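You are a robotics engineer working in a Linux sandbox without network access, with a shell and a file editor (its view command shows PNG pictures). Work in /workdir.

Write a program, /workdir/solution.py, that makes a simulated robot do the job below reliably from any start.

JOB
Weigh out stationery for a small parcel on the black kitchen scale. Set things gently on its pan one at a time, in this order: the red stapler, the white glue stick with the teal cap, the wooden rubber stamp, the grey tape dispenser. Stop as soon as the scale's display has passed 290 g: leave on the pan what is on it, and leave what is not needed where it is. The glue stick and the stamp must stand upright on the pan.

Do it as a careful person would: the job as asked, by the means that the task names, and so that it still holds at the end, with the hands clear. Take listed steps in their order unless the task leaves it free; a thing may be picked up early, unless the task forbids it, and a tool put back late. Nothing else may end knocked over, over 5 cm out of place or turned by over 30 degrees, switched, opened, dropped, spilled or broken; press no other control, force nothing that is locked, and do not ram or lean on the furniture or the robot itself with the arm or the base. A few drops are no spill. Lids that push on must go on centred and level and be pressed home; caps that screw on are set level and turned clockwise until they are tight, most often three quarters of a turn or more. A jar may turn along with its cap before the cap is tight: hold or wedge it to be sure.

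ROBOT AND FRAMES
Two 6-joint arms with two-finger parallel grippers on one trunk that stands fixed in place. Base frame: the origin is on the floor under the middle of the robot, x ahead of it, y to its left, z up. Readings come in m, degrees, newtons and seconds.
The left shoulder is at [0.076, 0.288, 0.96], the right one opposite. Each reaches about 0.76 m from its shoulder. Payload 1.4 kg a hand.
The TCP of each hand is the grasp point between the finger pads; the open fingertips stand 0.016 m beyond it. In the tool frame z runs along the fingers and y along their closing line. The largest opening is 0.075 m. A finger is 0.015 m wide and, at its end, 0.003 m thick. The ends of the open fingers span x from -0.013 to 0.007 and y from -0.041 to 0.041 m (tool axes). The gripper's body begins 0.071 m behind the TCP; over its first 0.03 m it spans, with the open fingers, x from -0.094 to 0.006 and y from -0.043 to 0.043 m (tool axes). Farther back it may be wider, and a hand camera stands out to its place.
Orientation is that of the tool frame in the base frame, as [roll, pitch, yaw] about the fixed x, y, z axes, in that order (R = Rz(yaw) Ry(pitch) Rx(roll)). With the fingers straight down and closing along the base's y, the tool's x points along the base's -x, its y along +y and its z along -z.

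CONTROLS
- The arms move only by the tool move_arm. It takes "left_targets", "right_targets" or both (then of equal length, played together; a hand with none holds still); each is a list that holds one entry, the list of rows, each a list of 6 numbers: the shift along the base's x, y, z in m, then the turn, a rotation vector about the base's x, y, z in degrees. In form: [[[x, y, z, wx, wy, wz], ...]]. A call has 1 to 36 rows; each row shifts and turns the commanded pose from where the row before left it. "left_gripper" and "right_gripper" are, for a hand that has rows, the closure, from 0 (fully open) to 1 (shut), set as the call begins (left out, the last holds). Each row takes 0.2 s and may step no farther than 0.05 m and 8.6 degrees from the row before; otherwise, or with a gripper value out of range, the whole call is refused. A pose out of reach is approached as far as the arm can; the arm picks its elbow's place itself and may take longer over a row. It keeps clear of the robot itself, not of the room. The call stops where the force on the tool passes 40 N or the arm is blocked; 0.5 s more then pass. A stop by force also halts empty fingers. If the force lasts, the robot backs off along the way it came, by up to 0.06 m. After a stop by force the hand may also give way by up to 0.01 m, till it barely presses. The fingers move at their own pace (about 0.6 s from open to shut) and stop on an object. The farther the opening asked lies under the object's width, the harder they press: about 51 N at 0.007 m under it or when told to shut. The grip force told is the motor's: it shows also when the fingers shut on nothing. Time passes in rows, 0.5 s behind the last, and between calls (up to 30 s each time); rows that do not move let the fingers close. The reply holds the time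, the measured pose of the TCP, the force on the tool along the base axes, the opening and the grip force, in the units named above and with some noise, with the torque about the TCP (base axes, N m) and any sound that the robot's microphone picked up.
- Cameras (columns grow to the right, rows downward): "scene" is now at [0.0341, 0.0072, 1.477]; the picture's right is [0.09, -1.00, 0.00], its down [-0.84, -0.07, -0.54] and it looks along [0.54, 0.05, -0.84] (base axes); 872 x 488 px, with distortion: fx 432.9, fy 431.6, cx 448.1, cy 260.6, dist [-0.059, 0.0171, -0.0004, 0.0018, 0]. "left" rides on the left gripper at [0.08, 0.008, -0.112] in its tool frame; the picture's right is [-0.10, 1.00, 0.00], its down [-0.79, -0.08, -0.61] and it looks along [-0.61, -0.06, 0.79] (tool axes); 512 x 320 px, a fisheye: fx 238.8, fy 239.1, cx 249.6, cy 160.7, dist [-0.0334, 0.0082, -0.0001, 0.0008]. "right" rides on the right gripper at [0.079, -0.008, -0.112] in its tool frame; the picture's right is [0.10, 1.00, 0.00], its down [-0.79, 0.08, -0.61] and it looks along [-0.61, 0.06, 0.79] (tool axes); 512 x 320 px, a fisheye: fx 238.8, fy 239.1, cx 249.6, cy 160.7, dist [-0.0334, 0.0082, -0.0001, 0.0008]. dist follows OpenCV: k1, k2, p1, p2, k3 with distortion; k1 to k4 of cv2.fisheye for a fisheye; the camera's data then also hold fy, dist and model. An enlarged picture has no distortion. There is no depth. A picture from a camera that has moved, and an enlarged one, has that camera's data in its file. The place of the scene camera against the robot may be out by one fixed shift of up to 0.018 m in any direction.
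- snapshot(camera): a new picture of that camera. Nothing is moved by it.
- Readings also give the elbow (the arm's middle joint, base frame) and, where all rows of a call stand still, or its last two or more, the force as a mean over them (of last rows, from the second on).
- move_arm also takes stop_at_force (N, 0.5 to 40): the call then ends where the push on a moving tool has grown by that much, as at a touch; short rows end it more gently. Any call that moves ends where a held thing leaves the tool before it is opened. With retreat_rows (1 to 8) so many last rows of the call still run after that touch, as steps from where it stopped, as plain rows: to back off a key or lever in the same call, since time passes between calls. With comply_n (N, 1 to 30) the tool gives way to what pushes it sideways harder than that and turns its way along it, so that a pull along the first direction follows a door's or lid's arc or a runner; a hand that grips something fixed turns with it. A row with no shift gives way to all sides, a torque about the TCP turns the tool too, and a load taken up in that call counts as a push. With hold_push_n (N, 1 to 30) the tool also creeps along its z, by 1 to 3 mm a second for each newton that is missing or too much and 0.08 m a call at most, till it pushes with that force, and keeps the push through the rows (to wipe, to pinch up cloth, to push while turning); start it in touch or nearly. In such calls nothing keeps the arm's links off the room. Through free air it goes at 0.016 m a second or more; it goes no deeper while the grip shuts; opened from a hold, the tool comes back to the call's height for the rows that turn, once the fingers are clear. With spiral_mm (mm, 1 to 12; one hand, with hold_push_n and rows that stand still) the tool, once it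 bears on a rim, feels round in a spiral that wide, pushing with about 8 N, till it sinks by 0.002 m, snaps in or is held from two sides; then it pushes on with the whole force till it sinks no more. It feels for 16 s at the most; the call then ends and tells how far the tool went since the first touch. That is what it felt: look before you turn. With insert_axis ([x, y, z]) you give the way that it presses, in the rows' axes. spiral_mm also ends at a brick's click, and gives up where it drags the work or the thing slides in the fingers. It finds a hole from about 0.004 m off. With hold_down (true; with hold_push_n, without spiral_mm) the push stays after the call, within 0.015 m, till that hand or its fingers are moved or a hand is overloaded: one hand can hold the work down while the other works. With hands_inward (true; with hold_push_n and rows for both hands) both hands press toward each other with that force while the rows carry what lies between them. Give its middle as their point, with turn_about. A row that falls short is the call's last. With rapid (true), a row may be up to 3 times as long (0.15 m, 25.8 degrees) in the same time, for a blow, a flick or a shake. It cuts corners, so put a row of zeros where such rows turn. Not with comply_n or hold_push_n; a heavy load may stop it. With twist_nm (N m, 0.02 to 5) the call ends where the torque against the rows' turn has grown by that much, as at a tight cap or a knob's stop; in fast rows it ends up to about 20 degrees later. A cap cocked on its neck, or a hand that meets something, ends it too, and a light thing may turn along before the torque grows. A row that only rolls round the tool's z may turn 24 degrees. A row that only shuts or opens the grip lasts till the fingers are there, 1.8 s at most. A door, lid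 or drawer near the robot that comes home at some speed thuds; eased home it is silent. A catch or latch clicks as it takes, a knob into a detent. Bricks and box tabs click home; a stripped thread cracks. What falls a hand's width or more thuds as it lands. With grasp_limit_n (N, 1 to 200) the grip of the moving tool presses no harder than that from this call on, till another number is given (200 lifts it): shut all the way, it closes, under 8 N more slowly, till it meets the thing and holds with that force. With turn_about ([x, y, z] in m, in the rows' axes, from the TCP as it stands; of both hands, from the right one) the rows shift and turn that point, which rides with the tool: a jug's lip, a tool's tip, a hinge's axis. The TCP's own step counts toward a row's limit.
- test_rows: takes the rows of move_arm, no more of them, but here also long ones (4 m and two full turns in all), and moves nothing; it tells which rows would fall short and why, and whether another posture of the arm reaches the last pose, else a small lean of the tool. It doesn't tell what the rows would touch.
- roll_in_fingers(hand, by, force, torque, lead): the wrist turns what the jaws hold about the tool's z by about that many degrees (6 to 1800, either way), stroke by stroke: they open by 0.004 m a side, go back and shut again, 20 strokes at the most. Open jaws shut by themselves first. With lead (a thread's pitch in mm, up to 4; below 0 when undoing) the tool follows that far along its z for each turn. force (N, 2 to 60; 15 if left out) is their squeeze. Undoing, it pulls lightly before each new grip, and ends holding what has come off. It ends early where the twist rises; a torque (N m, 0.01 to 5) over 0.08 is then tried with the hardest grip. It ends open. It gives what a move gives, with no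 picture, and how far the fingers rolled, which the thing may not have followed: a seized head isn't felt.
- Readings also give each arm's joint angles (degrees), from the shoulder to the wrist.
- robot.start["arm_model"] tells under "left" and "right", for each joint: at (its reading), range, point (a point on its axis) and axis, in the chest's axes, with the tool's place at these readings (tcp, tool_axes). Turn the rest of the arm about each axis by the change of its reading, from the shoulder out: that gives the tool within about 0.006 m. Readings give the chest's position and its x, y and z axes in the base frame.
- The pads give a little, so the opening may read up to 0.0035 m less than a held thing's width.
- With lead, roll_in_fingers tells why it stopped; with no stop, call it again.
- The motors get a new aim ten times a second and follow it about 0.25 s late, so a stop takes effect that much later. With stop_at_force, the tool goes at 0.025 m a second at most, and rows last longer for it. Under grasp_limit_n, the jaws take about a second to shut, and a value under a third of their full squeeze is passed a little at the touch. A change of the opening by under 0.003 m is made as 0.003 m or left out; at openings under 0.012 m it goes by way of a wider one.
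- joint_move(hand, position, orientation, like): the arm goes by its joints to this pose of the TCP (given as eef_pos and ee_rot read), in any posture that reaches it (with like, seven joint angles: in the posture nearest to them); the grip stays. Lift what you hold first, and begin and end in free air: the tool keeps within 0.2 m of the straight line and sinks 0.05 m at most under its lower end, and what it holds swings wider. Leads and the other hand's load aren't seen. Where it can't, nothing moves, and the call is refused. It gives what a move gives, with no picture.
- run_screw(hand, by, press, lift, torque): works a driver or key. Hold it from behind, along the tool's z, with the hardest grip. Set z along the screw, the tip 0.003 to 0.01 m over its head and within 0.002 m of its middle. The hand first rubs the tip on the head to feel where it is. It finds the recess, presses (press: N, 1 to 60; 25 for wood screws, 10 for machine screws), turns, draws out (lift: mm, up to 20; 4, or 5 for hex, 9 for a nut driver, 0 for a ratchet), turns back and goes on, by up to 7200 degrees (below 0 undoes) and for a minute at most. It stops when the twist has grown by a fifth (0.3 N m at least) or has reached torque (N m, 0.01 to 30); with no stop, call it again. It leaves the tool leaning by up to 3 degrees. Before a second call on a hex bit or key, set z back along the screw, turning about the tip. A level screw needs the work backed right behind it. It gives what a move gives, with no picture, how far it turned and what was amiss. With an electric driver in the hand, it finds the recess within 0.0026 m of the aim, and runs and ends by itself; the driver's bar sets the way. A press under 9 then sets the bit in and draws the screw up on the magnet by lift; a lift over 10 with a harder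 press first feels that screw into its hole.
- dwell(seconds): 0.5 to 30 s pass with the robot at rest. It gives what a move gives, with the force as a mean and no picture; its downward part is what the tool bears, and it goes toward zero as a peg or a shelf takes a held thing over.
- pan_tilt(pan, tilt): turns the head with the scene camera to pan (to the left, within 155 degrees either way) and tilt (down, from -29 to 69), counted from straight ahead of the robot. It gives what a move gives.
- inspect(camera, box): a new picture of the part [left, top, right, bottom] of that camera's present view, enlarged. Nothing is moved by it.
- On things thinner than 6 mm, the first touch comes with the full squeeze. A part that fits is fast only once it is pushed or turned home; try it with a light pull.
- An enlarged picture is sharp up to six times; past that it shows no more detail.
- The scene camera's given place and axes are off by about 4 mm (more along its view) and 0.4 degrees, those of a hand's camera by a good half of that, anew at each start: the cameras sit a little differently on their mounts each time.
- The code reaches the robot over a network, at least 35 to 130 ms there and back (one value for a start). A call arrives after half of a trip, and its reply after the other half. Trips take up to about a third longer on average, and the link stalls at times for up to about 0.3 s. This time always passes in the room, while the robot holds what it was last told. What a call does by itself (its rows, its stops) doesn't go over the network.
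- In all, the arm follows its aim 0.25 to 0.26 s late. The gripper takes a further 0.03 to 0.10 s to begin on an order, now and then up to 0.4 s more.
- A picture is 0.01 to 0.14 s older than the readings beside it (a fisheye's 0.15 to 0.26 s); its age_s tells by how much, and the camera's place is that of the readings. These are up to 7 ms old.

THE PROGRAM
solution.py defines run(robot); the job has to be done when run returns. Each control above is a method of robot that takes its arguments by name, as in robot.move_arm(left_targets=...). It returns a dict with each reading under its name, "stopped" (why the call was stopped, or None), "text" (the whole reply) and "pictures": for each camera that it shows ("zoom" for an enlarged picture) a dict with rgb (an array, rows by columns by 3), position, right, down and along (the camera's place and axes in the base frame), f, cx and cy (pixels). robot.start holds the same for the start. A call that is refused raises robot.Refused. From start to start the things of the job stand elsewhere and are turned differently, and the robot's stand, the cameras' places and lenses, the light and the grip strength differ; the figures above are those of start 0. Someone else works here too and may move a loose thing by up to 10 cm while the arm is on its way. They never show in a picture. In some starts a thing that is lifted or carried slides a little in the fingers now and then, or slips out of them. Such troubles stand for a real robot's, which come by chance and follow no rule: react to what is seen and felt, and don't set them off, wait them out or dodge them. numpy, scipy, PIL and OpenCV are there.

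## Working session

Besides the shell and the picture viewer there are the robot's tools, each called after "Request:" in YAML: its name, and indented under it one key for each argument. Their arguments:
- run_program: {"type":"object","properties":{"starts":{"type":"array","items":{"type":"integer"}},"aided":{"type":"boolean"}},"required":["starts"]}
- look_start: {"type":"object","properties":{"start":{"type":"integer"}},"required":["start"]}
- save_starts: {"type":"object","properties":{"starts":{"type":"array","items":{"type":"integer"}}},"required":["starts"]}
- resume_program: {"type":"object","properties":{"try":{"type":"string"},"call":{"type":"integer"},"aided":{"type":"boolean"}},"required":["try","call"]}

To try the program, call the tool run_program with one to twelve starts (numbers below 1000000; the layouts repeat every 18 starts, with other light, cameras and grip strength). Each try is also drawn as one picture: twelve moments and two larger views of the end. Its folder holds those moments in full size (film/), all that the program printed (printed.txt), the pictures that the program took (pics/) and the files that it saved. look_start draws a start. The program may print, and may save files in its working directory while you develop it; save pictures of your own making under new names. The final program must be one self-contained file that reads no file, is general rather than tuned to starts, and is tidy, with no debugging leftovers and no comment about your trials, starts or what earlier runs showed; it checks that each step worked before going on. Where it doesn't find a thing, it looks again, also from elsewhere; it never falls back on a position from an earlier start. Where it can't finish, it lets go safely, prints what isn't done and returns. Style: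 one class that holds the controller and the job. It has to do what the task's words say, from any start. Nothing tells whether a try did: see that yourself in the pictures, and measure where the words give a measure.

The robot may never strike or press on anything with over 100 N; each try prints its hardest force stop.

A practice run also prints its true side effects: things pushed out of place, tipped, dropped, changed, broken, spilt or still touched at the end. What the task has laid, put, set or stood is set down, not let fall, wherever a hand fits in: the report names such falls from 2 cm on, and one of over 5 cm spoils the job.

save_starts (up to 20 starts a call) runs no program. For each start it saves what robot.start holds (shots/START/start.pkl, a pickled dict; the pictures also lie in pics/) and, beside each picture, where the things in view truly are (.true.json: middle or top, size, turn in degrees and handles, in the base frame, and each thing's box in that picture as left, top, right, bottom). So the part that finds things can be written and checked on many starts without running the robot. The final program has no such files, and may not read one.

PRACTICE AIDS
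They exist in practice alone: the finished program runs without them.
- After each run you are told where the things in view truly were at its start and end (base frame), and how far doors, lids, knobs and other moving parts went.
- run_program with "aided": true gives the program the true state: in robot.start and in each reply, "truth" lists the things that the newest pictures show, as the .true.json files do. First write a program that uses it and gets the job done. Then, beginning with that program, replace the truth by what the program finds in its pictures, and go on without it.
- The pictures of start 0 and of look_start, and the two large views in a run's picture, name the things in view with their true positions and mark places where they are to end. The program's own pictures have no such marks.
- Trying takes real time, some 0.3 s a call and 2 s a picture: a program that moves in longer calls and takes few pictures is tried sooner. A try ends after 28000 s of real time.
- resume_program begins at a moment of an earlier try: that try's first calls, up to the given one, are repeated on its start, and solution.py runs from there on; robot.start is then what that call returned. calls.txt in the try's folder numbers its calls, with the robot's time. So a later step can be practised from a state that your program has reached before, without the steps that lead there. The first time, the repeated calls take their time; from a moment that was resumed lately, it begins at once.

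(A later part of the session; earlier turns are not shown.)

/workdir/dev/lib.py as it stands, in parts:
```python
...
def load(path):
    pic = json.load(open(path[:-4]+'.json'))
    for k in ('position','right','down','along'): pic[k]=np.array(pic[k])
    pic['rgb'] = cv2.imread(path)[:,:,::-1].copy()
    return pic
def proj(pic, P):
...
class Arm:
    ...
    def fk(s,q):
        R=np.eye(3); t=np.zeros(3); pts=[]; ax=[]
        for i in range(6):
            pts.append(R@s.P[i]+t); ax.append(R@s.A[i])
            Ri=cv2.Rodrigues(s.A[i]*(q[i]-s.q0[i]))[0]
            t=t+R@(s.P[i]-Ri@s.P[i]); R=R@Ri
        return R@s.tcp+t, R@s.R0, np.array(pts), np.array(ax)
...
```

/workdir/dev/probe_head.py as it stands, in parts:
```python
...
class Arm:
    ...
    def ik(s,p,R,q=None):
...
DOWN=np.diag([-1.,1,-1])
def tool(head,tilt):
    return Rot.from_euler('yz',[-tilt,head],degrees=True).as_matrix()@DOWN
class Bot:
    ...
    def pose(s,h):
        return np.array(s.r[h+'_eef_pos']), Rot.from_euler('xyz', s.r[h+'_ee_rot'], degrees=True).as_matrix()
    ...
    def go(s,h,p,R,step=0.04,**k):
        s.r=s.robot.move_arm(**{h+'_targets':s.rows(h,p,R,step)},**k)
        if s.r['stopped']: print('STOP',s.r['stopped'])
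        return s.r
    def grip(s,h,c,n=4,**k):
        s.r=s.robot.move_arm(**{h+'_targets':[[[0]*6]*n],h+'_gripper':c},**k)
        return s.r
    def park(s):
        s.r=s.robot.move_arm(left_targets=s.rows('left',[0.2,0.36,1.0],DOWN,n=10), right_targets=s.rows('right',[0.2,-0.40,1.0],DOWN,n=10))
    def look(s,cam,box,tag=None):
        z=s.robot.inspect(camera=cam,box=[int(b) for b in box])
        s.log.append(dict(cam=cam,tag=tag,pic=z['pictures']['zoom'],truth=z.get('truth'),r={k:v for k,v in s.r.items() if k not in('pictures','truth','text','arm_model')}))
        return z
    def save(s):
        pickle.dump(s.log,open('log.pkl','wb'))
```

View /workdir/dev/a.jpg

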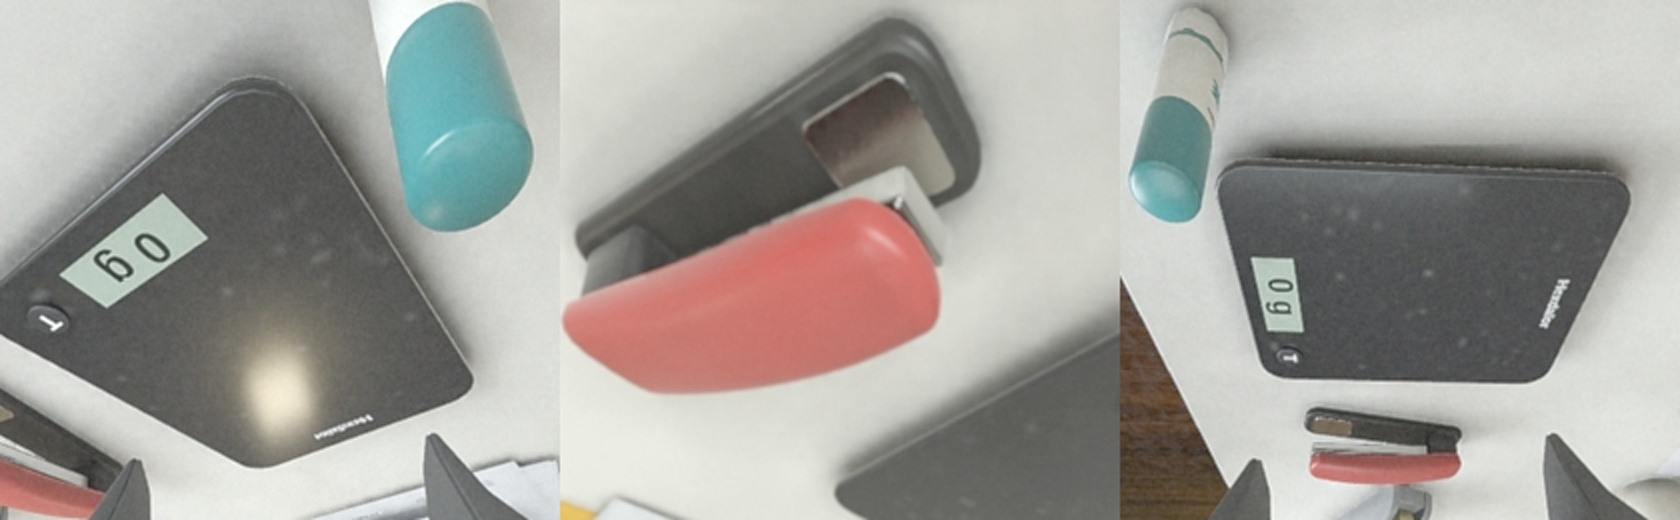

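```bash
cd /workdir; cat > dev/fit.py <<'E'
from lib import *
from scipy.ndimage import map_coordinates, gaussian_filter1d
def rrect(a,b,r,zs,n=6,c=(0,0)):
    t=np.linspace(0,np.pi/2,n); P=[]
    for k,(sx,sy) in enumerate(((1,1),(-1,1),(-1,-1),(1,-1))):
        for z in zs: P.append(np.c_[c[0]+sx*(a-r)+r*np.cos(t+k*np.pi/2),c[1]+sy*(b-r)+r*np.sin(t+k*np.pi/2),np.full(n,z)])
    return np.vstack(P)
def outline(pic,W,step):
    uv=proj(pic,W); h=cv2.convexHull(uv.astype('f'),returnPoints=False).ravel()
    a,b=h,np.roll(h,-1); e=uv[b]-uv[a]; L=np.linalg.norm(e,axis=1); cum=np.r_[0,np.cumsum(L)]
    s=np.arange(step/2,cum[-1],step); k=np.searchsorted(cum,s)-1; t=((s-cum[k])/L[k])[:,None]
    P=W[a[k]]*(1-t)+W[b[k]]*t; n=np.c_[e[k,1],-e[k,0]]/L[k][:,None]
    return P,n
def search(img,uv,n,reach,sig=1.0):
    s=np.arange(-reach-3,reach+3.01,0.5); tn=np.c_[-n[:,1],n[:,0]]
    prof=0
    for o in (-1.5,0,1.5):
        X=uv[:,None]+s[None,:,None]*n[:,None]+o*tn[:,None]
        prof=prof+cv2.remap(img,X[...,0].astype('f'),X[...,1].astype('f'),cv2.INTER_LINEAR,borderMode=cv2.BORDER_REPLICATE)/3
    g=-gaussian_filter1d(prof,2*sig,axis=1,order=1)*2
    k=np.argmax((g*np.exp(-0.3*(s/reach)**2))[:,6:-6],axis=1)+6; i=np.arange(len(k))
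    a,b,c=g[i,k-1],g[i,k],g[i,k+1]
    d=s[k]+0.5*np.clip(0.5*(a-c)/np.minimum(a-2*b+c,-1e-9),-1,1)
    return d,b
def jac(pic,P,n,c):
    A=np.array([pic['right'],pic['down'],pic['along']]); q=(P-pic['position'])@A.T
    g=np.c_[n[:,0],n[:,1],-(n[:,0]*q[:,0]+n[:,1]*q[:,1])/q[:,2]]*pic['f']/q[:,2:]
    g=g@A
    return np.c_[g,np.cross(P-c,g)]
def fit_scale(pic,S,par=(0.085,0.11,0.02,-0.086,0.03,0.012,0.018,0.003),draw=False):
    g=pic['rgb'].astype('f').mean(2); g/=np.percentile(g,80)
    parts=[(rrect(par[1],par[0],par[2],[0.018-par[7],0.018]),-g),(rrect(par[5],par[4],1e-5,[par[6]],2,(par[3],0)),g)]
    R=np.eye(3); t=np.array(S,float)
    # coarse
    P,n=outline(pic,parts[0][0]+t,8); uv=proj(pic,P); gs=cv2.GaussianBlur(g,(0,0),2); gx,gy=cv2.Sobel(gs,-1,1,0),cv2.Sobel(gs,-1,0,1)
    sh=np.mgrid[-50:51:2,-50:51:2].reshape(2,-1).T; X=np.clip(uv[None]+sh[:,None],0,[g.shape[1]-1,g.shape[0]-1]).astype(int)
    sc=np.clip(gx[X[...,1],X[...,0]]*n[:,0]+gy[X[...,1],X[...,0]]*n[:,1],-.3,.3).sum(1); b=sh[sc.argmax()]
    z=(t-pic['position'])@pic['along']; t=t+z/pic['f']*(b[0]*pic['right']+b[1]*pic['down'])
    for reach in (16,12,8,5,4,3,3,3):
        Js,ds,ws,dr=[],[],[],[]
        for j,(M,img) in enumerate(parts):
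            P,n=outline(pic,M@R.T+t,5 if j==0 else 3); uv=proj(pic,P); d,st=search(img,uv,n,reach)
            ok=(uv>3).all(1)&(uv[:,0]<g.shape[1]-4)&(uv[:,1]<g.shape[0]-4)
            w=np.clip(st/np.percentile(st,85),0,1)**2*ok
            if j==0: w=w*np.where((P-t)@R[:,2]>0.0175,1,0.05)
            Js.append(jac(pic,P,n,t)); ds.append(d); ws.append(w); dr.append(uv)
        J,d,w=np.vstack(Js),np.concatenate(ds),np.concatenate(ws); x=np.zeros(6)
        for k in range(6):
            r=d-J@x; W=w/(1+(r/(reach/6))**2)
            H=J.T@(J*W[:,None])+np.diag([1e3]*3+[50]*3); x=np.linalg.solve(H,J.T@(W*d))
        t=t+x[:3]; R=cv2.Rodrigues(x[3:])[0]@R
    res=np.sqrt((W*r*r).sum()/W.sum()); cost=(w*np.log1p((r/0.5)**2)).sum()/w.sum()
    if draw:
        im=pic['rgb'][:,:,::-1].copy()
        for p,ww in zip(np.vstack(dr),W): cv2.circle(im,(int(p[0]*8),int(p[1]*8)),8,(0,int(255*ww),int(255*(1-ww))),-1,shift=3)
        return R,t,cost,im
    return R,t,cost
if __name__=='__main__':
    np.set_printoptions(precision=1,suppress=True,linewidth=200)
    out=[]
    for run in sorted(glob.glob('runs/006*')):
        log=pickle.load(open(run+'/log.pkl','rb')); print(run)
        S=np.array([t for t in log[0]['truth'] if t['name']=='kitchen scale pan'][0]['top'])-[0.018,0,0.018]
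        for e in log:
            if e['tag']!='scale': continue
            h=e['cam']; R,t,res=fit_scale(e['pic'],S)
            p=np.array(e['r'][h+'_eef_pos']); pt=R.T@(p-t)+S; w=Rot.from_matrix(R.T).as_rotvec(degrees=True)
            Rt=Rot.from_euler('xyz',e['r'][h+'_ee_rot'],degrees=True).as_matrix()
            q=np.array(e['r'][h+'_joint angles'])[[0,1,3,4,5,6]]
            print(h[0],q.round(),'dp',(pt-p)*1000,'w',w,'w_tool',Rt.T@w,'%.2f'%res)
            out.append(dict(run=run,h=h,q=q,dp=pt-p,w=w,res=res))
    pickle.dump(out,open('dev/err.pkl','wb'))
E
python3 dev/fit.py
```

```text
runs/006_start10
l [ 24.  34.  77.  47.  62. -50.] dp [-3.  -2.8  2.9] w [ 0.3 -3.9 -1.7] w_tool [-2.2 -0.4  3.6] 0.39
l [ 17.  40.  54.  74.  58. -68.] dp [-1.1 -3.1  1.9] w [ 0.2 -3.9 -1.7] w_tool [-2.3  0.1  3.6] 0.39
l [38. 32. 80. 38. 89. -2.] dp [-4.2 -6.   3.7] w [ 0.2 -3.5 -2. ] w_tool [-1.1 -2.5  2.9] 0.36
l [ 48.   7. 105.  34. 102.  19.] dp [-5.3 -8.5  6.4] w [ 0.3 -3.6 -2. ] w_tool [-0.3 -3.1  2.7] 0.29
l [ 18.  36.  66.  64.  59. -64.] dp [-1.5 -4.3  2.4] w [ 0.4 -4.3 -1.7] w_tool [-2.6  0.1  3.9] 0.38
l [ 29.  11. 107.  28.  75. -19.] dp [-24.8 -99.6   5.6] w [16.  -9.9  4.7] w_tool [-16.8   6.8   6.9] 0.28
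l [ 29.  20.  86.  46.  75. -28.] dp [ -34.4 -104.1  -30.9] w [ 10.6 -14.2   8.2] w_tool [-19.2   2.3   2.1] 0.77
l [ 48.  33.  76.  46. 110.  38.] dp [-4.6 -9.6  4.9] w [ 0.2 -3.2 -2. ] w_tool [ 0.6 -3.2  2. ] 0.32
l [ 26.   8. 109.  27.  71. -25.] dp [ -24.2 -146.1  -53.4] w [ 12.4 -16.8  14.4] w_tool [-25.2   1.2   2.1] 0.52
r [ 21.  23.  84.  52.  75. -34.] dp [-2.6 -3.8  6.4] w [-0.2 -2.8  3.8] w_tool [ 0.7 -1.3 -4.5] 0.27
r [30. 42. 56. 66. 91.  4.] dp [-3.4  0.5  6.3] w [ 0.3 -2.2  4.4] w_tool [-0.5 -2.  -4.4] 0.31
r [ 32.  43.  62.  60. 100.  34.] dp [-3.6  3.6  6.3] w [-0.5 -1.4  4.2] w_tool [-0.8 -1.4 -4.1] 0.45
r [ 24.  21.  93.  42.  81. -21.] dp [-3.3  0.4  5.9] w [-0.5 -2.6  4.1] w_tool [ 0.3 -1.5 -4.6] 0.32
r [ 38.   0. 106.  43. 101.  18.] dp [-6.3  2.4  6.9] w [-0.9 -2.2  4.1] w_tool [-0.9 -1.8 -4.3] 0.33
r [ 45.  35.  69.  65. 118.  68.] dp [-5.2  7.6  5.1] w [-1.1 -0.8  4.2] w_tool [-1.5 -1.2 -4. ] 0.39
r [ 46.  26.  93.  40. 121.  55.] dp [-7.9  4.6  3.2] w [-1.9 -0.3  3.4] w_tool [-0.6 -0.7 -3.8] 0.43
r [ 18. -14. 137.  13.  74. -17.] dp [-4.3 -1.7  8.3] w [-1.7 -3.5  2.6] w_tool [ 0.7 -1.6 -4.4] 0.31
r [ 27.  45.  47.  77.  84. -24.] dp [1.2 1.7 6.8] w [ 1.1 -2.9  4.1] w_tool [ 0.7 -2.6 -4.4] 0.27
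runs/006_start13
l [40. 24. 84. 42. 96. 12.] dp [-1.1  7.5 -9.5] w [ 1.4  3.  -0.2] w_tool [0.1 3.4 0.1] 0.30
l [ 20.  46.  43.  75.  64. -59.] dp [-5.3  5.7 -7.2] w [-0.   3.3 -0.1] w_tool [ 2.9  0.4 -1.6] 0.35
l [37. 44. 37. 78. 90.  1.] dp [-1.9  6.8 -6.5] w [ 0.8  2.7 -0. ] w_tool [ 0.8  2.7 -0.3] 0.18
l [39. 26. 96. 22. 95.  7.] dp [ -0.2   7.8 -11. ] w [ 1.5  3.2 -0.4] w_tool [0.5 3.5 0.2] 0.33
l [37. 44. 60. 50. 90.  0.] dp [-1.6  4.5 -7.7] w [ 1.   2.5 -0.4] w_tool [0.7 2.6 0. ] 0.31
l [ 55.  45.  43.  76. 117.  61.] dp [ 4.5  7.4 -9.1] w [2.2 2.6 0.1] w_tool [-2.3  2.2  1.2] 0.22
l [ 55.  24.  90.  39. 120.  44.] dp [  2.4   7.8 -11.4] w [ 2.4  2.7 -0.1] w_tool [-1.6  2.9  1.5] 0.26
l [ 46.  20.  98.  28. 107.  22.] dp [  0.4   5.  -10.3] w [ 1.8  2.7 -0.3] w_tool [-0.5  3.1  0.8] 0.31
l [ 52.   7. 120.  11. 114.  25.] dp [  1.5   7.1 -12.2] w [ 2.4  2.8 -0.6] w_tool [-0.6  3.4  1.5] 0.16
r [ 34.  29.  72.  59. 100.  28.] dp [-7.6 -8.7  2. ] w [-0.8  2.8  3.3] w_tool [-0.7  2.9 -3.2] 0.43
r [ 34.  24.  93.  35. 102.  21.] dp [-9.4 -9.4 -2.9] w [-1.7  3.   3.3] w_tool [-0.6  3.2 -3.4] 0.49
r [ 64.  36.  74.  69. 139.  90.] dp [-9.3 -6.5 -5.6] w [-3.8  3.4  2. ] w_tool [ 1.7  1.4 -5. ] 0.26
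r [ 26.  37.  72.  48.  85. -13.] dp [ -3.3 -10.4   0.5] w [0.1 1.6 3.2] w_tool [-2.3  1.1 -2.5] 0.50
r [ 13.   6. 125.  10.  67. -26.] dp [ -3.9 -10.6  -1.9] w [-0.3  0.7  3.2] w_tool [-2.4  0.7 -2.1] 0.43
r [ 15.  42.  52.  74.  66. -63.] dp [  2.2 -11.7   3.7] w [1.6 1.  2.3] w_tool [-2.2 -1.4 -1.5] 0.46
r [  7.  14.  96.  48.  62. -50.] dp [ 0.1 -9.2  2.7] w [1.2 0.4 3.3] w_tool [-2.6 -0.9 -2.2] 0.39
r [ 16.  37.  72.  52.  63. -55.] dp [  1.8 -13.    2.1] w [1.1 0.8 2.7] w_tool [-2.3 -0.9 -1.7] 0.53
r [ 16.  15.  90.  51.  73. -33.] dp [-1.8 -7.9  2.7] w [0.8 0.9 3.9] w_tool [-3.  -0.1 -2.8] 0.40
runs/006_start2
l [ 24.  34.  72.  51.  65. -45.] dp [ 1.8  8.6 -5.2] w [3.3 1.3 0.3] w_tool [ 0.1  3.5 -0.4] 0.35
l [ 23.  23. 101.  23.  63. -34.] dp [-1.3  5.4 -9.6] w [3.6 1.7 0.1] w_tool [ 0.   3.9 -0.1] 0.24
l [41. 13. 95. 41. 96. 10.] dp [ 1.6  9.3 -6.6] w [ 3.9  0.3 -0.1] w_tool [-2.7  2.2  1.8] 0.28
l [ 30.  13. 101.  31.  78. -16.] dp [ 0.2  6.6 -5.1] w [3.6 0.4 1. ] w_tool [-2.2  3.   0.5] 0.27
l [ 32.  13. 101.  32.  81. -13.] dp [ 2.9  7.7 -4.8] w [3.3 0.3 0.5] w_tool [-1.9  2.7  0.8] 0.26
l [ 31.  35.  78.  38.  76. -25.] dp [ 1.9  5.9 -4.9] w [3.5 0.4 0.1] w_tool [-1.2  3.2  0.7] 0.37
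l [39. 51. 40. 70. 93. 11.] dp [ 1.1  8.6 -4.7] w [ 4.  -0.  -0.3] w_tool [-3.3  1.8  1.5] 0.22
l [37. 33. 82. 36. 89. -2.] dp [ 4.4  4.1 -0.4] w [ 3.8 -0.2  0.3] w_tool [-2.8  2.3  1.2] 0.33
l [38. 37. 71. 42. 92.  4.] dp [ 3.   9.  -4.7] w [3.8 0.1 0.2] w_tool [-2.8  2.1  1.4] 0.34
r [27. 31. 79. 48. 87. -7.] dp [-0.9 -0.8  2.7] w [-1.  -2.2 -0.4] w_tool [ 2.  -1.2 -0.5] 0.39
r [ 13.  42.  53.  76.  64. -71.] dp [ 1.  -0.3  1.6] w [-1.1 -1.9  0.3] w_tool [ 1.6  1.  -1.2] 0.45
r [ 25.  40.  58.  66.  82. -26.] dp [-0.7 -0.4  2.2] w [-1.1 -2.2  0.1] w_tool [ 2.2 -0.5 -0.8] 0.34
r [ 16.  38.  72.  56.  64. -59.] dp [ 0.6 -0.8  1.1] w [-1.4 -1.9 -0.1] w_tool [ 1.9  1.  -1. ] 0.48
r [ 44.   9. 119.  16. 115.  30.] dp [-5.   2.2  4.8] w [-0.9 -2.2 -0.3] w_tool [ 1.  -2.1 -0.5] 0.47
r [ 26.  54.  34.  80.  80. -44.] dp [1.5 2.8 3. ] w [-1.  -2.4  0.2] w_tool [ 2.5  0.1 -0.8] 0.39
r [ 25.  40.  66.  57.  81. -24.] dp [-0.7  1.8  2.4] w [-1.1 -2.3  0.2] w_tool [ 2.3 -0.6 -1. ] 0.37
r [ 39.  34.  62.  69. 107.  48.] dp [-2.3  3.5  2.5] w [-1.1 -2.2 -0. ] w_tool [ 0.6 -2.4 -0.2] 0.39
r [ 31.  -5. 126.  18.  94.   4.] dp [-4.2  0.1  4.2] w [-0.8 -2.1 -0.5] w_tool [ 1.6 -1.6 -0.7] 0.39
runs/006_start8
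l [ 53.  18.  92.  46. 104.  31.] dp [  9.7  25.3 -11.5] w [5.8 3.2 0.5] w_tool [-4.2  4.9  1.5] 0.34
l [ 10.  26.  83.  67.  47. -86.] dp [ 2.6  7.5 -3.2] w [1.  6.4 0.3] w_tool [ 4.5  0.2 -4.7] 0.44
l [45. 49. 50. 69. 92.  9.] dp [ 6.7 24.4 -7.8] w [5.2 4.2 0.4] w_tool [-1.8  6.5 -0.1] 0.26
l [ 35.  39.  66.  65.  70. -61.] dp [ 3.9 17.  -8.2] w [4.  5.4 0.2] w_tool [ 5.4  3.1 -2.5] 0.54
l [ 54.  29.  71.  65. 107.  45.] dp [11.3 25.3 -8. ] w [6.  3.1 0.6] w_tool [-5.4  3.7  1.7] 0.29
l [ 35.   2. 119.  25.  76. -21.] dp [  5.2  16.9 -14.6] w [3.9 5.2 0.3] w_tool [ 1.9  6.  -1.8] 0.30
l [ 41.  48.  51.  74.  76. -60.] dp [  4.3  22.7 -11. ] w [4.9 5.3 0.5] w_tool [ 5.8  3.7 -2.2] 0.50
l [  9.  24.  91.  61.  45. -84.] dp [ 2.7  8.2 -3.6] w [0.9 6.5 0.5] w_tool [ 4.3  0.4 -5. ] 0.43
l [49. 18. 78. 65. 96. 15.] dp [ 7.3 21.8 -7.5] w [5.4 3.6 0.5] w_tool [-2.5  6.   0.5] 0.18
r [ 50.  23.  70.  80. 107.  69.] dp [-6.5  7.9  6.1] w [ 1.4 -2.  -1.7] w_tool [-1.3 -1.4  2.2] 0.22
r [ 23.  26.  89.  56.  65. -69.] dp [-1.6 -5.8  5.2] w [ 0.8 -1.  -1.3] w_tool [ 1.5 -0.7  0.7] 0.47
r [ 11.   2. 102.  59.  64. -59.] dp [-3.  -8.   5.7] w [ 0.7 -1.3 -1. ] w_tool [ 1.4 -1.1  0.4] 0.21
r [ 38.  42.  57.  78.  87. -39.] dp [-1.  -1.2  5.7] w [ 1.5 -1.7 -1.6] w_tool [ 1.4 -1.9  1.5] 0.28
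r [ 38.  42.  59.  76.  87. -44.] dp [-3.  -0.8  5.7] w [ 1.1 -1.2 -1.5] w_tool [ 1.1 -1.3  1.4] 0.31
r [35. 40. 61. 74. 90.  4.] dp [-6.   1.6  5.1] w [ 1.1 -1.8 -1.4] w_tool [ 0.1 -2.1  1.4] 0.16
r [ 34.  -1. 117.  34.  89.  -3.] dp [-7.4 -0.3  8.3] w [ 1.6 -1.4 -1.4] w_tool [ 0.3 -2.1  1.5] 0.28
r [33. 48. 53. 76. 91. 18.] dp [-4.9  3.9  5.6] w [ 0.6 -1.8 -1.4] w_tool [-0.1 -1.9  1.4] 0.18
r [  5.  -6. 121.  44.  56. -56.] dp [-4.5 -8.   4.9] w [ 0.5 -0.8 -1.6] w_tool [ 1.5 -0.8  0.9] 0.20
```

```bash
cd /workdir; cat > dev/errmodel.py <<'E'
from lib import *
np.set_printoptions(precision=2,suppress=True,linewidth=200)
D=[e for e in pickle.load(open('dev/err.pkl','rb')) if np.abs(e['dp']).max()<0.05]
d=pickle.load(open('shots/0/start.pkl','rb'))
arms={h:Arm(d['arm_model'][h],np.array(d['chest position'])) for h in ('left','right')}
for run in sorted({e['run'] for e in D}):
  for h in ('left','right'):
    E=[e for e in D if e['run']==run and e['h']==h]
    A=[];b=[]
    for e in E:
        p,R,pts,ax=arms[h].fk(np.radians(e['q']))
        J=np.vstack([np.cross(ax,p-pts).T,ax.T])
        M=np.zeros((6,6)); M[:3,:3]=R; M[3:,3:]=R
        cam=R@[0.08,0,-0.112]; M[:3,3:]=np.cross(R.T,-cam).T
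        A.append(np.c_[J,M]); b.append(np.r_[e['dp'],np.radians(e['w'])])
    w=np.tile([1/0.0015]*3+[1/np.radians(0.3)]*3,len(E)); A=np.vstack(A); b=np.concatenate(b)
    pr=np.r_[[1/np.radians(3)]*6,[1/0.002]*3,[1/np.radians(0.25)]*3]
    x=np.linalg.lstsq(np.vstack([A*w[:,None],np.diag(pr)]),np.r_[b*w,np.zeros(12)],rcond=None)[0]
    r=(b-A@x).reshape(-1,6)
    print(run,h,'dq',np.degrees(x[:6]),'mount',x[6:9]*1000,np.degrees(x[9:]),'\n      rms mm',np.sqrt((r[:,:3]**2).mean(0))*1000,'deg',np.degrees(np.sqrt((r[:,3:]**2).mean(0))))
E
python3 dev/errmodel.py
```

```text
runs/006_start10 left dq [ 1.15 -1.38  1.76 -2.8   1.5  -1.58] mount [ 2.92 -4.59 -1.22] [-0.24 -0.26  0.17] 
      rms mm [0.55 1.26 1.34] deg [0.15 0.22 0.3 ]
runs/006_start10 right dq [ 0.39 -0.72  0.76 -1.44 -0.1  -3.92] mount [ 4.12  2.27 -5.17] [ 0.12 -0.4  -0.1 ] 
      rms mm [1.15 1.29 1.79] deg [0.32 0.31 0.28]
runs/006_start13 left dq [-1.16  1.21 -0.43  2.28 -1.32 -0.77] mount [-2.54 -2.06  0.58] [ 0.11 -0.03  0.07] 
      rms mm [0.76 1.46 1.59] deg [0.1  0.3  0.11]
runs/006_start13 right dq [-1.03  1.3  -1.59  2.46 -2.27 -3.88] mount [ 4.17 -2.51 -6.13] [-0.11 -0.24  0.06] 
      rms mm [1.28 1.21 1.35] deg [0.19 0.31 0.35]
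runs/006_start2 left dq [ 0.24  1.17 -1.18  2.57  2.93 -1.  ] mount [-2.51  0.65 -0.  ] [ 0.21 -0.13 -0.02] 
      rms mm [1.79 1.66 2.22] deg [0.16 0.36 0.28]
runs/006_start2 right dq [ 0.92 -0.65  1.05 -1.54  1.89  0.18] mount [ 2.22  0.83 -2.74] [ 0.38 -0.26 -0.03] 
      rms mm [0.75 1.08 1.  ] deg [0.17 0.08 0.18]
runs/006_start8 left dq [-1.77  3.75 -4.3   7.49  0.46 -1.56] mount [-3.05  6.08  1.25] [ 0.45 -0.41 -0.19] 
      rms mm [2.18 2.34 2.69] deg [0.2  0.23 0.16]
runs/006_start8 right dq [ 0.27 -0.95  0.95 -1.63  0.23  1.78] mount [ 6.27  1.57 -5.27] [ 0.11 -0.36 -0.04] 
      rms mm [1.21 1.41 2.29] deg [0.15 0.17 0.21]
```

```bash
cd /workdir; cat > dev/scalepar.py <<'E'
from fit import *
import sys
np.set_printoptions(precision=2,suppress=True,linewidth=200)
# residuals by side of the model, scene zooms and hand views
for gamma in (1.0,2.2):
  print('gamma',gamma)
  for run in sorted(glob.glob('runs/006*')):
    log=pickle.load(open(run+'/log.pkl','rb'))
    S=np.array([t for t in log[0]['truth'] if t['name']=='kitchen scale pan'][0]['top'])-[0.018,0,0.018]
    for cam in ('scene','left','right'):
      acc={}
      for e in log:
        if e['cam']!=cam or e['tag'] not in('scale','kitchen scale pan'): continue
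        pic=dict(e['pic']); pic['rgb']=(pic['rgb']/255.)**gamma
        R,t,res=fit_scale(pic,S)
        if np.abs(t-S).max()>0.06: continue
        if cam=='scene': print('  scene',(t-S)*1000,Rot.from_matrix(R).as_rotvec(degrees=True),pic['f'])
        g=pic['rgb'].astype('f').mean(2)
        for j,(M,img) in enumerate([(rrect(.11,.085,.02,[0.015,0.018]),-g),(rrect(.012,.03,1e-5,[.018],2,(-.086,0)),g)]):
            P,n=outline(pic,M@R.T+t,3); d,st=search(img,proj(pic,P),n,3); J=jac(pic,P,n,t); L=(P-t)@R
            for k in range(len(P)):
                if j==0:
                    if L[k,2]<0.0175: key='low'
                    elif abs(L[k,0])>.093 and abs(L[k,1])>.068: key='corner'
                    else: key='Ox'+'-+'[int(L[k,0]>0)] if abs(L[k,0])>.109 else 'Oy'
                else: key='Dy' if abs(L[k,1])>.0299 else 'Dx'+'-+'[int(L[k,0]>-.086)]
                acc.setdefault(key,[]).append(d[k])
      print(run,cam,{k:round(float(np.median(v)),2) for k,v in sorted(acc.items())})
E
python3 dev/scalepar.py
```

```text
gamma 1.0
  scene [6.16 5.61 1.6 ] [0.25 0.09 0.02] 1357.1
runs/006_start10 scene {'Dx+': 0.23, 'Dx-': 0.22, 'Dy': 0.44, 'Ox+': -0.01, 'Oy': -0.06, 'corner': 0.04, 'low': 0.44}
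runs/006_start10 left {'Dx+': 0.36, 'Dx-': 0.3, 'Dy': 0.31, 'Ox+': -0.0, 'Ox-': -0.67, 'Oy': -0.04, 'corner': -0.03, 'low': 0.26}
runs/006_start10 right {'Dx+': 0.5, 'Dx-': 0.3, 'Dy': 0.75, 'Ox+': 0.02, 'Ox-': -0.14, 'Oy': -0.11, 'corner': -0.05, 'low': -0.15}
  scene [ 5.02 -3.24  1.54] [-0.07 -0.29 -0.38] 1351.1
runs/006_start13 scene {'Dx+': 0.2, 'Dx-': 0.19, 'Dy': 0.36, 'Ox+': -0.01, 'Oy': -0.05, 'corner': 0.05, 'low': 0.86}
runs/006_start13 left {'Dx+': 0.37, 'Dx-': 0.27, 'Dy': 0.31, 'Ox+': -0.0, 'Ox-': -0.57, 'Oy': -0.08, 'corner': -0.06, 'low': -0.32}
runs/006_start13 right {'Dx+': 0.85, 'Dx-': 0.28, 'Dy': 0.51, 'Ox+': 0.0, 'Ox-': -0.25, 'Oy': -0.05, 'corner': -0.02, 'low': 0.11}
  scene [-7.48 -6.75  0.69] [-0.15  0.28 -0.66] 1361.4
runs/006_start2 scene {'Dx+': 0.27, 'Dx-': 0.25, 'Dy': 0.47, 'Ox+': -0.03, 'Oy': -0.08, 'corner': 0.07, 'low': 0.57}
runs/006_start2 left {'Dx+': 0.3, 'Dx-': 0.32, 'Dy': 0.12, 'Ox+': -0.02, 'Ox-': -0.48, 'Oy': -0.04, 'corner': -0.13, 'low': -0.5}
runs/006_start2 right {'Dx+': 0.3, 'Dx-': 0.63, 'Dy': 0.37, 'Ox+': 0.01, 'Ox-': -0.14, 'Oy': -0.07, 'corner': -0.02, 'low': -0.06}
  scene [ 8.24 -9.03 10.55] [-0.08 -0.47  0.04] 1357.4
runs/006_start8 scene {'Dx+': 0.27, 'Dx-': 0.28, 'Dy': 0.46, 'Ox+': -0.01, 'Oy': -0.07, 'corner': -0.0, 'low': -0.04}
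runs/006_start8 left {'Dx+': 0.17, 'Dx-': 0.4, 'Dy': 0.29, 'Ox+': -0.0, 'Ox-': -0.59, 'Oy': -0.06, 'corner': -0.07, 'low': -0.32}
runs/006_start8 right {'Dx+': 0.12, 'Dx-': 0.47, 'Dy': 0.3, 'Ox+': 0.01, 'Ox-': -0.17, 'Oy': -0.06, 'corner': -0.03, 'low': 0.32}
gamma 2.2
  scene [6.03 5.63 1.82] [0.25 0.11 0.02] 1357.1
runs/006_start10 scene {'Dx+': 0.18, 'Dx-': 0.18, 'Dy': 0.37, 'Ox+': -0.01, 'Oy': -0.09, 'corner': 0.02, 'low': 0.24}
runs/006_start10 left {'Dx+': 0.18, 'Dx-': 0.18, 'Dy': 0.26, 'Ox+': -0.02, 'Ox-': -0.64, 'Oy': -0.06, 'corner': -0.06, 'low': 0.33}
runs/006_start10 right {'Dx+': 0.21, 'Dx-': 0.17, 'Dy': 0.36, 'Ox+': 0.01, 'Ox-': -0.11, 'Oy': -0.09, 'corner': -0.1, 'low': 0.02}
  scene [ 4.91 -3.22  1.7 ] [-0.07 -0.27 -0.38] 1351.1
runs/006_start13 scene {'Dx+': 0.2, 'Dx-': 0.18, 'Dy': 0.36, 'Ox+': -0.01, 'Oy': -0.07, 'corner': 0.02, 'low': 0.32}
runs/006_start13 left {'Dx+': 0.19, 'Dx-': 0.16, 'Dy': 0.23, 'Ox+': -0.01, 'Ox-': -0.54, 'Oy': -0.07, 'corner': -0.08, 'low': -0.28}
runs/006_start13 right {'Dx+': 0.2, 'Dx-': 0.19, 'Dy': 0.24, 'Ox+': -0.0, 'Ox-': -0.43, 'Oy': -0.06, 'corner': -0.06, 'low': 0.47}
  scene [-7.69 -6.73  1.04] [-0.17  0.3  -0.66] 1361.4
runs/006_start2 scene {'Dx+': 0.17, 'Dx-': 0.18, 'Dy': 0.38, 'Ox+': -0.01, 'Oy': -0.1, 'corner': 0.04, 'low': 0.38}
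runs/006_start2 left {'Dx+': 0.14, 'Dx-': 0.15, 'Dy': 0.1, 'Ox+': -0.02, 'Ox-': -0.23, 'Oy': -0.04, 'corner': 0.04, 'low': -0.06}
runs/006_start2 right {'Dx+': 0.16, 'Dx-': 0.2, 'Dy': 0.29, 'Ox+': -0.01, 'Ox-': -0.24, 'Oy': -0.07, 'corner': -0.05, 'low': 0.2}
  scene [ 8.11 -9.02 10.84] [-0.09 -0.45  0.04] 1357.4
runs/006_start8 scene {'Dx+': 0.17, 'Dx-': 0.2, 'Dy': 0.38, 'Ox+': -0.01, 'Oy': -0.1, 'corner': -0.01, 'low': -0.18}
runs/006_start8 left {'Dx+': 0.11, 'Dx-': 0.19, 'Dy': 0.23, 'Ox+': 0.01, 'Ox-': -0.53, 'Oy': -0.06, 'corner': -0.07, 'low': -0.21}
runs/006_start8 right {'Dx+': 0.1, 'Dx-': 0.28, 'Dy': 0.27, 'Ox+': 0.02, 'Ox-': -0.19, 'Oy': -0.05, 'corner': -0.06, 'low': 0.37}
```

```bash
cd /workdir; cat > dev/errmodel2.py <<'E'
from fit import *
import fit
np.set_printoptions(precision=1,suppress=True,linewidth=200)
d=pickle.load(open('shots/0/start.pkl','rb'))
arms={h:Arm(d['arm_model'][h],np.array(d['chest position'])) for h in ('left','right')}
logs={run:pickle.load(open(run+'/log.pkl','rb')) for run in sorted(glob.glob('runs/006*'))}
def ev(par,verbose=False):
  tot=[];mounts=[];allr=[]
  for run,log in logs.items():
    S=np.array([t for t in log[0]['truth'] if t['name']=='kitchen scale pan'][0]['top'])-[0.018,0,0.018]
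    for h in ('left','right'):
      A=[];b=[];cs=[]
      for e in log:
        if e['cam']!=h: continue
        pic=dict(e['pic']); pic['rgb']=(pic['rgb']/255.)**2.2
        R,t,res=fit_scale(pic,S,par)
        p=np.array(e['r'][h+'_eef_pos']); dp=R.T@(p-t)+S-p; w=Rot.from_matrix(R.T).as_rotvec()
        if np.abs(dp).max()>0.04: continue
        q=np.array(e['r'][h+'_joint angles'])[[0,1,3,4,5,6]]
        p,R,pts,ax=arms[h].fk(np.radians(q))
        J=np.vstack([np.cross(ax,p-pts).T,ax.T])
        M=np.zeros((6,6)); M[:3,:3]=R; M[3:,3:]=R
        cam=R@[0.08,0,-0.112]; M[:3,3:]=np.cross(R.T,-cam).T
        A.append(np.c_[J,M]); b.append(np.r_[dp,w]); cs.append(res)
      w=np.tile([1/0.0015]*3+[1/np.radians(0.3)]*3,len(b)); A=np.vstack(A); b=np.concatenate(b)
      pr=np.r_[[1/np.radians(3)]*6,[1/0.002]*3,[1/np.radians(0.25)]*3]
      x=np.linalg.lstsq(np.vstack([A*w[:,None],np.diag(pr)]),np.r_[b*w,np.zeros(12)],rcond=None)[0]
      r=(b-A@x).reshape(-1,6); allr.append(r); mounts.append(x[6:9]*1000); tot+=cs
      if verbose: print(run,h,np.degrees(x[:6]),x[6:9]*1000)
  r=np.vstack(allr)
  print(par,len(r),'cost %.3f'%np.mean(tot),'rms',np.sqrt((r[:,:3]**2).mean(0))*1000,np.degrees(np.sqrt((r[:,3:]**2).mean(0)))*10,'mount',np.mean(mounts,0),np.std(mounts,0))
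ev((0.085,0.11,0.02,-0.086,0.03,0.012,0.018,0.003),True)
ev((0.085,0.11,0.02,-0.086,0.0302,0.0121,0.018,0.003))
ev((0.0845,0.1095,0.0195,-0.086,0.03,0.012,0.018,0.003))
ev((0.0845,0.1095,0.0195,-0.086,0.03,0.012,0.0185,0.003))
ev((0.0845,0.1095,0.0195,-0.086,0.03,0.012,0.019,0.003))
ev((0.085,0.11,0.02,-0.086,0.03,0.012,0.019,0.003))
ev((0.084,0.109,0.019,-0.086,0.03,0.012,0.018,0.003))
E
python3 dev/errmodel2.py
```

```text
runs/006_start10 left [ 1.2 -1.4  1.9 -3.   1.5 -1.6] [ 2.5 -4.6 -1.2]
runs/006_start10 right [ 0.4 -0.6  0.7 -1.5 -0.1 -3.9] [ 4.3  2.4 -4.9]
runs/006_start13 left [-1.2  1.2 -0.4  2.2 -1.3 -0.8] [-2.6 -2.   0.9]
runs/006_start13 right [-1.1  1.2 -1.4  2.3 -2.3 -3.9] [ 4.2 -2.1 -5.2]
runs/006_start2 left [-1.8  1.7 -1.9  2.7 -0.4 -3.3] [-5.7 -2.1  8.3]
runs/006_start2 right [ 0.9 -0.6  1.2 -1.7  1.9  0.2] [ 2.3  0.7 -2.3]
runs/006_start8 left [-1.7  3.7 -4.2  7.4  0.5 -1.6] [-3.2  6.4  1.8]
runs/006_start8 right [ 0.3 -1.   1.1 -1.7  0.2  1.8] [ 6.   1.6 -5.2]
(0.085, 0.11, 0.02, -0.086, 0.03, 0.012, 0.018, 0.003) 70 cost 0.211 rms [4.6 1.8 3.8] [ 7.  8. 10.] mount [ 1.  0. -1.] [4.  3.3 4.3]
(0.085, 0.11, 0.02, -0.086, 0.0302, 0.0121, 0.018, 0.003) 70 cost 0.148 rms [4.7 1.9 3.8] [ 6.9  8.1 10. ] mount [ 1.1  0.  -1.3] [4.1 3.2 4.4]
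(0.0845, 0.1095, 0.0195, -0.086, 0.03, 0.012, 0.018, 0.003) 69 cost 0.171 rms [6.1 2.1 5.1] [ 8.4  8.6 10.3] mount [1.5 1.1 1.5] [4.6 3.6 5. ]
(0.0845, 0.1095, 0.0195, -0.086, 0.03, 0.012, 0.0185, 0.003) 69 cost 0.133 rms [6.1 2.  5.2] [ 8.4  8.6 10.2] mount [0.9 1.1 1.9] [4.6 3.6 4.9]
(0.0845, 0.1095, 0.0195, -0.086, 0.03, 0.012, 0.019, 0.003) 68 cost 0.084 rms [4.4 1.9 4.1] [6.7 8.4 9.8] mount [-0.3  0.2  0.8] [3.8 3.1 3.9]
(0.085, 0.11, 0.02, -0.086, 0.03, 0.012, 0.019, 0.003) 70 cost 0.126 rms [4.6 1.8 3.9] [7.  8.1 9.9] mount [-0.2  0.  -0.1] [4.  3.3 4.2]
(0.084, 0.109, 0.019, -0.086, 0.03, 0.012, 0.018, 0.003) 69 cost 0.136 rms [5.9 1.9 4.5] [ 7.9  8.4 10.3] mount [1.  0.5 2. ] [4.8 3.9 4. ]
```

```bash
cd /workdir; python3 - <<'E'
src=open('dev/probe_head.py').read()
f=open('dev/fit.py').read()
f=f[f.index('from scipy.ndimage'):f.index("if __name__")].replace("par=(0.085,0.11,0.02,-0.086,0.03,0.012,0.018,0.003)","par=(0.0845,0.1095,0.0195,-0.086,0.03,0.012,0.019,0.003)")
open('dev/probe2_head.py','w').write(src+f+'''
class Bot2(Bot):
    def __init__(s,robot):
        super().__init__(robot)
        s.cmd={h:s.pose(h) for h in s.arm}; s.x={h:np.zeros(6) for h in s.arm}; s.obs={h:[] for h in s.arm}
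    def q(s,h): return np.radians(np.array(s.r[h+'_joint angles'])[[0,1,3,4,5,6]])
    def rows(s,h,p,R,step=0.04,n=None):
        p0,R0=s.cmd[h]; d=np.array(p)-p0; w=Rot.from_matrix(R@R0.T).as_rotvec(degrees=True)
        n=n or max(1,int(np.ceil(max(np.linalg.norm(d)/step,np.linalg.norm(w)/8))))
        s.cmd[h]=(np.array(p),R)
        return [[list(map(float,np.r_[d,w]/n))]*n]
    def toread(s,h,p,R):
        q=s.arm[h].ik(np.array(p),R,s.q(h))
        if q is None: print('NO IK',p); return np.array(p),R
        return s.arm[h].fk(q-s.x[h])[:2]
    def move(s,h,p,R,step=0.04,fix=0):
        p,R=s.toread(h,p,R); s.go(h,p,R,step)
        for k in range(fix+1):
            p1,R1=s.pose(h); e=p-p1; w=Rot.from_matrix(R@R1.T).as_rotvec()
            if fix: print('   err',np.round(e*1000,1),np.round(np.degrees(w),1))
            if k==fix or np.linalg.norm(e)<0.001: break
            s.go(h,s.cmd[h][0]+e,cv2.Rodrigues(w)[0]@s.cmd[h][1])
    def calib(s,h,S,n=4):
        sg=1 if h=='left' else -1
        rng=np.random.default_rng(1); base=np.array([0.06,0.3*sg]); k=0; A=[]; b=[]
        while k<n:
            head=np.degrees(np.arctan2(S[1]-base[1],S[0]-base[0]))+rng.uniform(-50,50); tilt=rng.uniform(0,35)
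            R=tool(head,tilt); view=R@np.array([-0.25,0,0.97]); cam=S-view*rng.uniform(0.27,0.40); p=cam-R@[0.08,0,-0.112]
            q=s.arm[h].ik(p,R)
            if q is None or p[2]<0.93 or p[0]<0.27 or cam[0]<0.2 or q[2]<0.5 or p[1]*sg<-0.13 or p[1]*sg>0.36 or p[2]>1.05: continue
            if (q<s.arm[h].lim[:,0]+0.1).any() or (q>s.arm[h].lim[:,1]-0.1).any(): continue
            s.go(h,p,R); pic=dict(s.look(h,[100,0,400,210],'scale')['pictures']['zoom']); pic['rgb']=(pic['rgb']/255.)**2.2
            Rs,t,res=fit_scale(pic,S); p=s.pose(h)[0]; dp=Rs.T@(p-t)+S-p
            if res>0.2 or np.abs(dp).max()>0.04: print('bad',res,dp); continue
            k+=1; p,R,pts,ax=s.arm[h].fk(s.q(h)); A.append(np.vstack([np.cross(ax,p-pts).T,ax.T])); b.append(np.r_[dp,Rot.from_matrix(Rs.T).as_rotvec()])
        w=np.tile([1/0.002]*3+[1/np.radians(0.3)]*3,n); A=np.vstack(A); b=np.concatenate(b)
        s.x[h]=np.linalg.lstsq(np.vstack([A*w[:,None],np.eye(6)/np.radians(3)]),np.r_[b*w,np.zeros(6)],rcond=None)[0]
        print(h,'dq',np.degrees(s.x[h]).round(1),np.abs((b-A@s.x[h]).reshape(-1,6)).max(0).round(4))
''')
E
cat dev/probe2_head.py > solution.py; cat >> solution.py <<'E'
def run(robot):
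    b=Bot2(robot); b.park()
    robot.pan_tilt(pan=-10,tilt=58)
    r=robot.snapshot(camera='scene'); pic=r['pictures']['scene']
    T={t['name']:t for t in r['truth']}
    S=np.array(T['kitchen scale pan']['top'])-[0.018,0,0.018]
    c=proj(pic,S+[-0.086,0,0.018])[0]; dbox=[c[0]-60,c[1]-35,c[0]+60,c[1]+35]
    def truth(n):
        for t in robot.snapshot(camera='scene')['truth']: T[t['name']]=t
        return T[n]
    for h in ('left','right'):
        b.calib(h,S); b.go(h,[0.2,0.38 if h=='left' else -0.38,1.0],DOWN)
    try:
      for n,h,z,place,ph in (('stapler','right',0.042,(0.018,-0.06),0),('glue stick','left',0.072,(0.07,0.058),-25),('rubber stamp','left',0.061,(-0.02,0.06),-25),('tape dispenser','right',0.035,(0.018,0.003),0)):
        t=truth(n); C=np.array(t['centre']); C[2]=0.74+z; tilt=30
        az=np.degrees(np.arctan2(C[1]-(0.3 if h=='left' else -0.3),C[0]-0.06))
        head=az if n=='glue stick' else (t['yaw']+(ph if n=='rubber stamp' else 0)-az+90)%180-90+az
        R=tool(head,tilt); print(n,'head',head,'az',az)
        for dh,tl in ((-45,40),(45,15)):
            R2=tool(az+dh,tl); p=C-R2@[-0.02,0,0.07]; p[2]=max(p[2],0.88)
            if b.arm[h].ik(p,R2) is not None:
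                b.move(h,p+[0,0,0.03],R2); b.look(h,[100,0,400,230],n+' far')
        b.move(h,C+[0,0,0.12],R); b.look(h,[100,0,400,230],n+' above')
        b.move(h,C+[0,0,0.045],R,fix=2); b.look(h,[100,0,400,230],n+' near')
        b.move(h,C,R,0.015,fix=2); b.look(h,[100,0,400,230],n+' at')
        if n=='stapler':
            c2=proj(pic,C+[0,0,0.06])[0]; b.look('scene',[c2[0]-70,c2[1]-70,c2[0]+70,c2[1]+70],'hand')
        b.grip(h,1.0,6,grasp_limit_n=30); print('grip',b.r[h+'_grip_width'],b.r[h+'_grip_force'])
        b.look(h,[100,0,400,230],n+' shut')
        b.move(h,C+[0,0,0.11],R,0.02); b.look(h,[100,0,400,230],n+' lifted'); w=b.r[h+'_grip_width']; print('grip',w,b.r[h+'_grip_force'])
        P=S+[place[0],place[1],0.018+z]; R=tool(ph,tilt)
        b.move(h,P+[0,0,0.10],R,0.03); b.move(h,P+[0,0,0.02],R,0.015,fix=1); b.look(h,[100,0,400,230],n+' hover')
        for dz in (0.004,0.001,-0.002):
            b.move(h,P+[0,0,dz],R,0.005,fix=1); b.look('scene',dbox,n+' disp'); print(dz,b.r[h+'_force'])
        b.grip(h,1-min(0.075,w+0.014)/0.075,4); b.look(h,[100,0,400,230],n+' free')
        b.move(h,P+[0,0,0.11],R,0.02); b.grip(h,0,1)
        b.go(h,[0.2,0.38 if h=='left' else -0.38,1.0],DOWN)
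        b.look('scene',dbox,n+' weight'); print(truth(n))
    finally:
        b.save()
E
```

```text
(no output)
```

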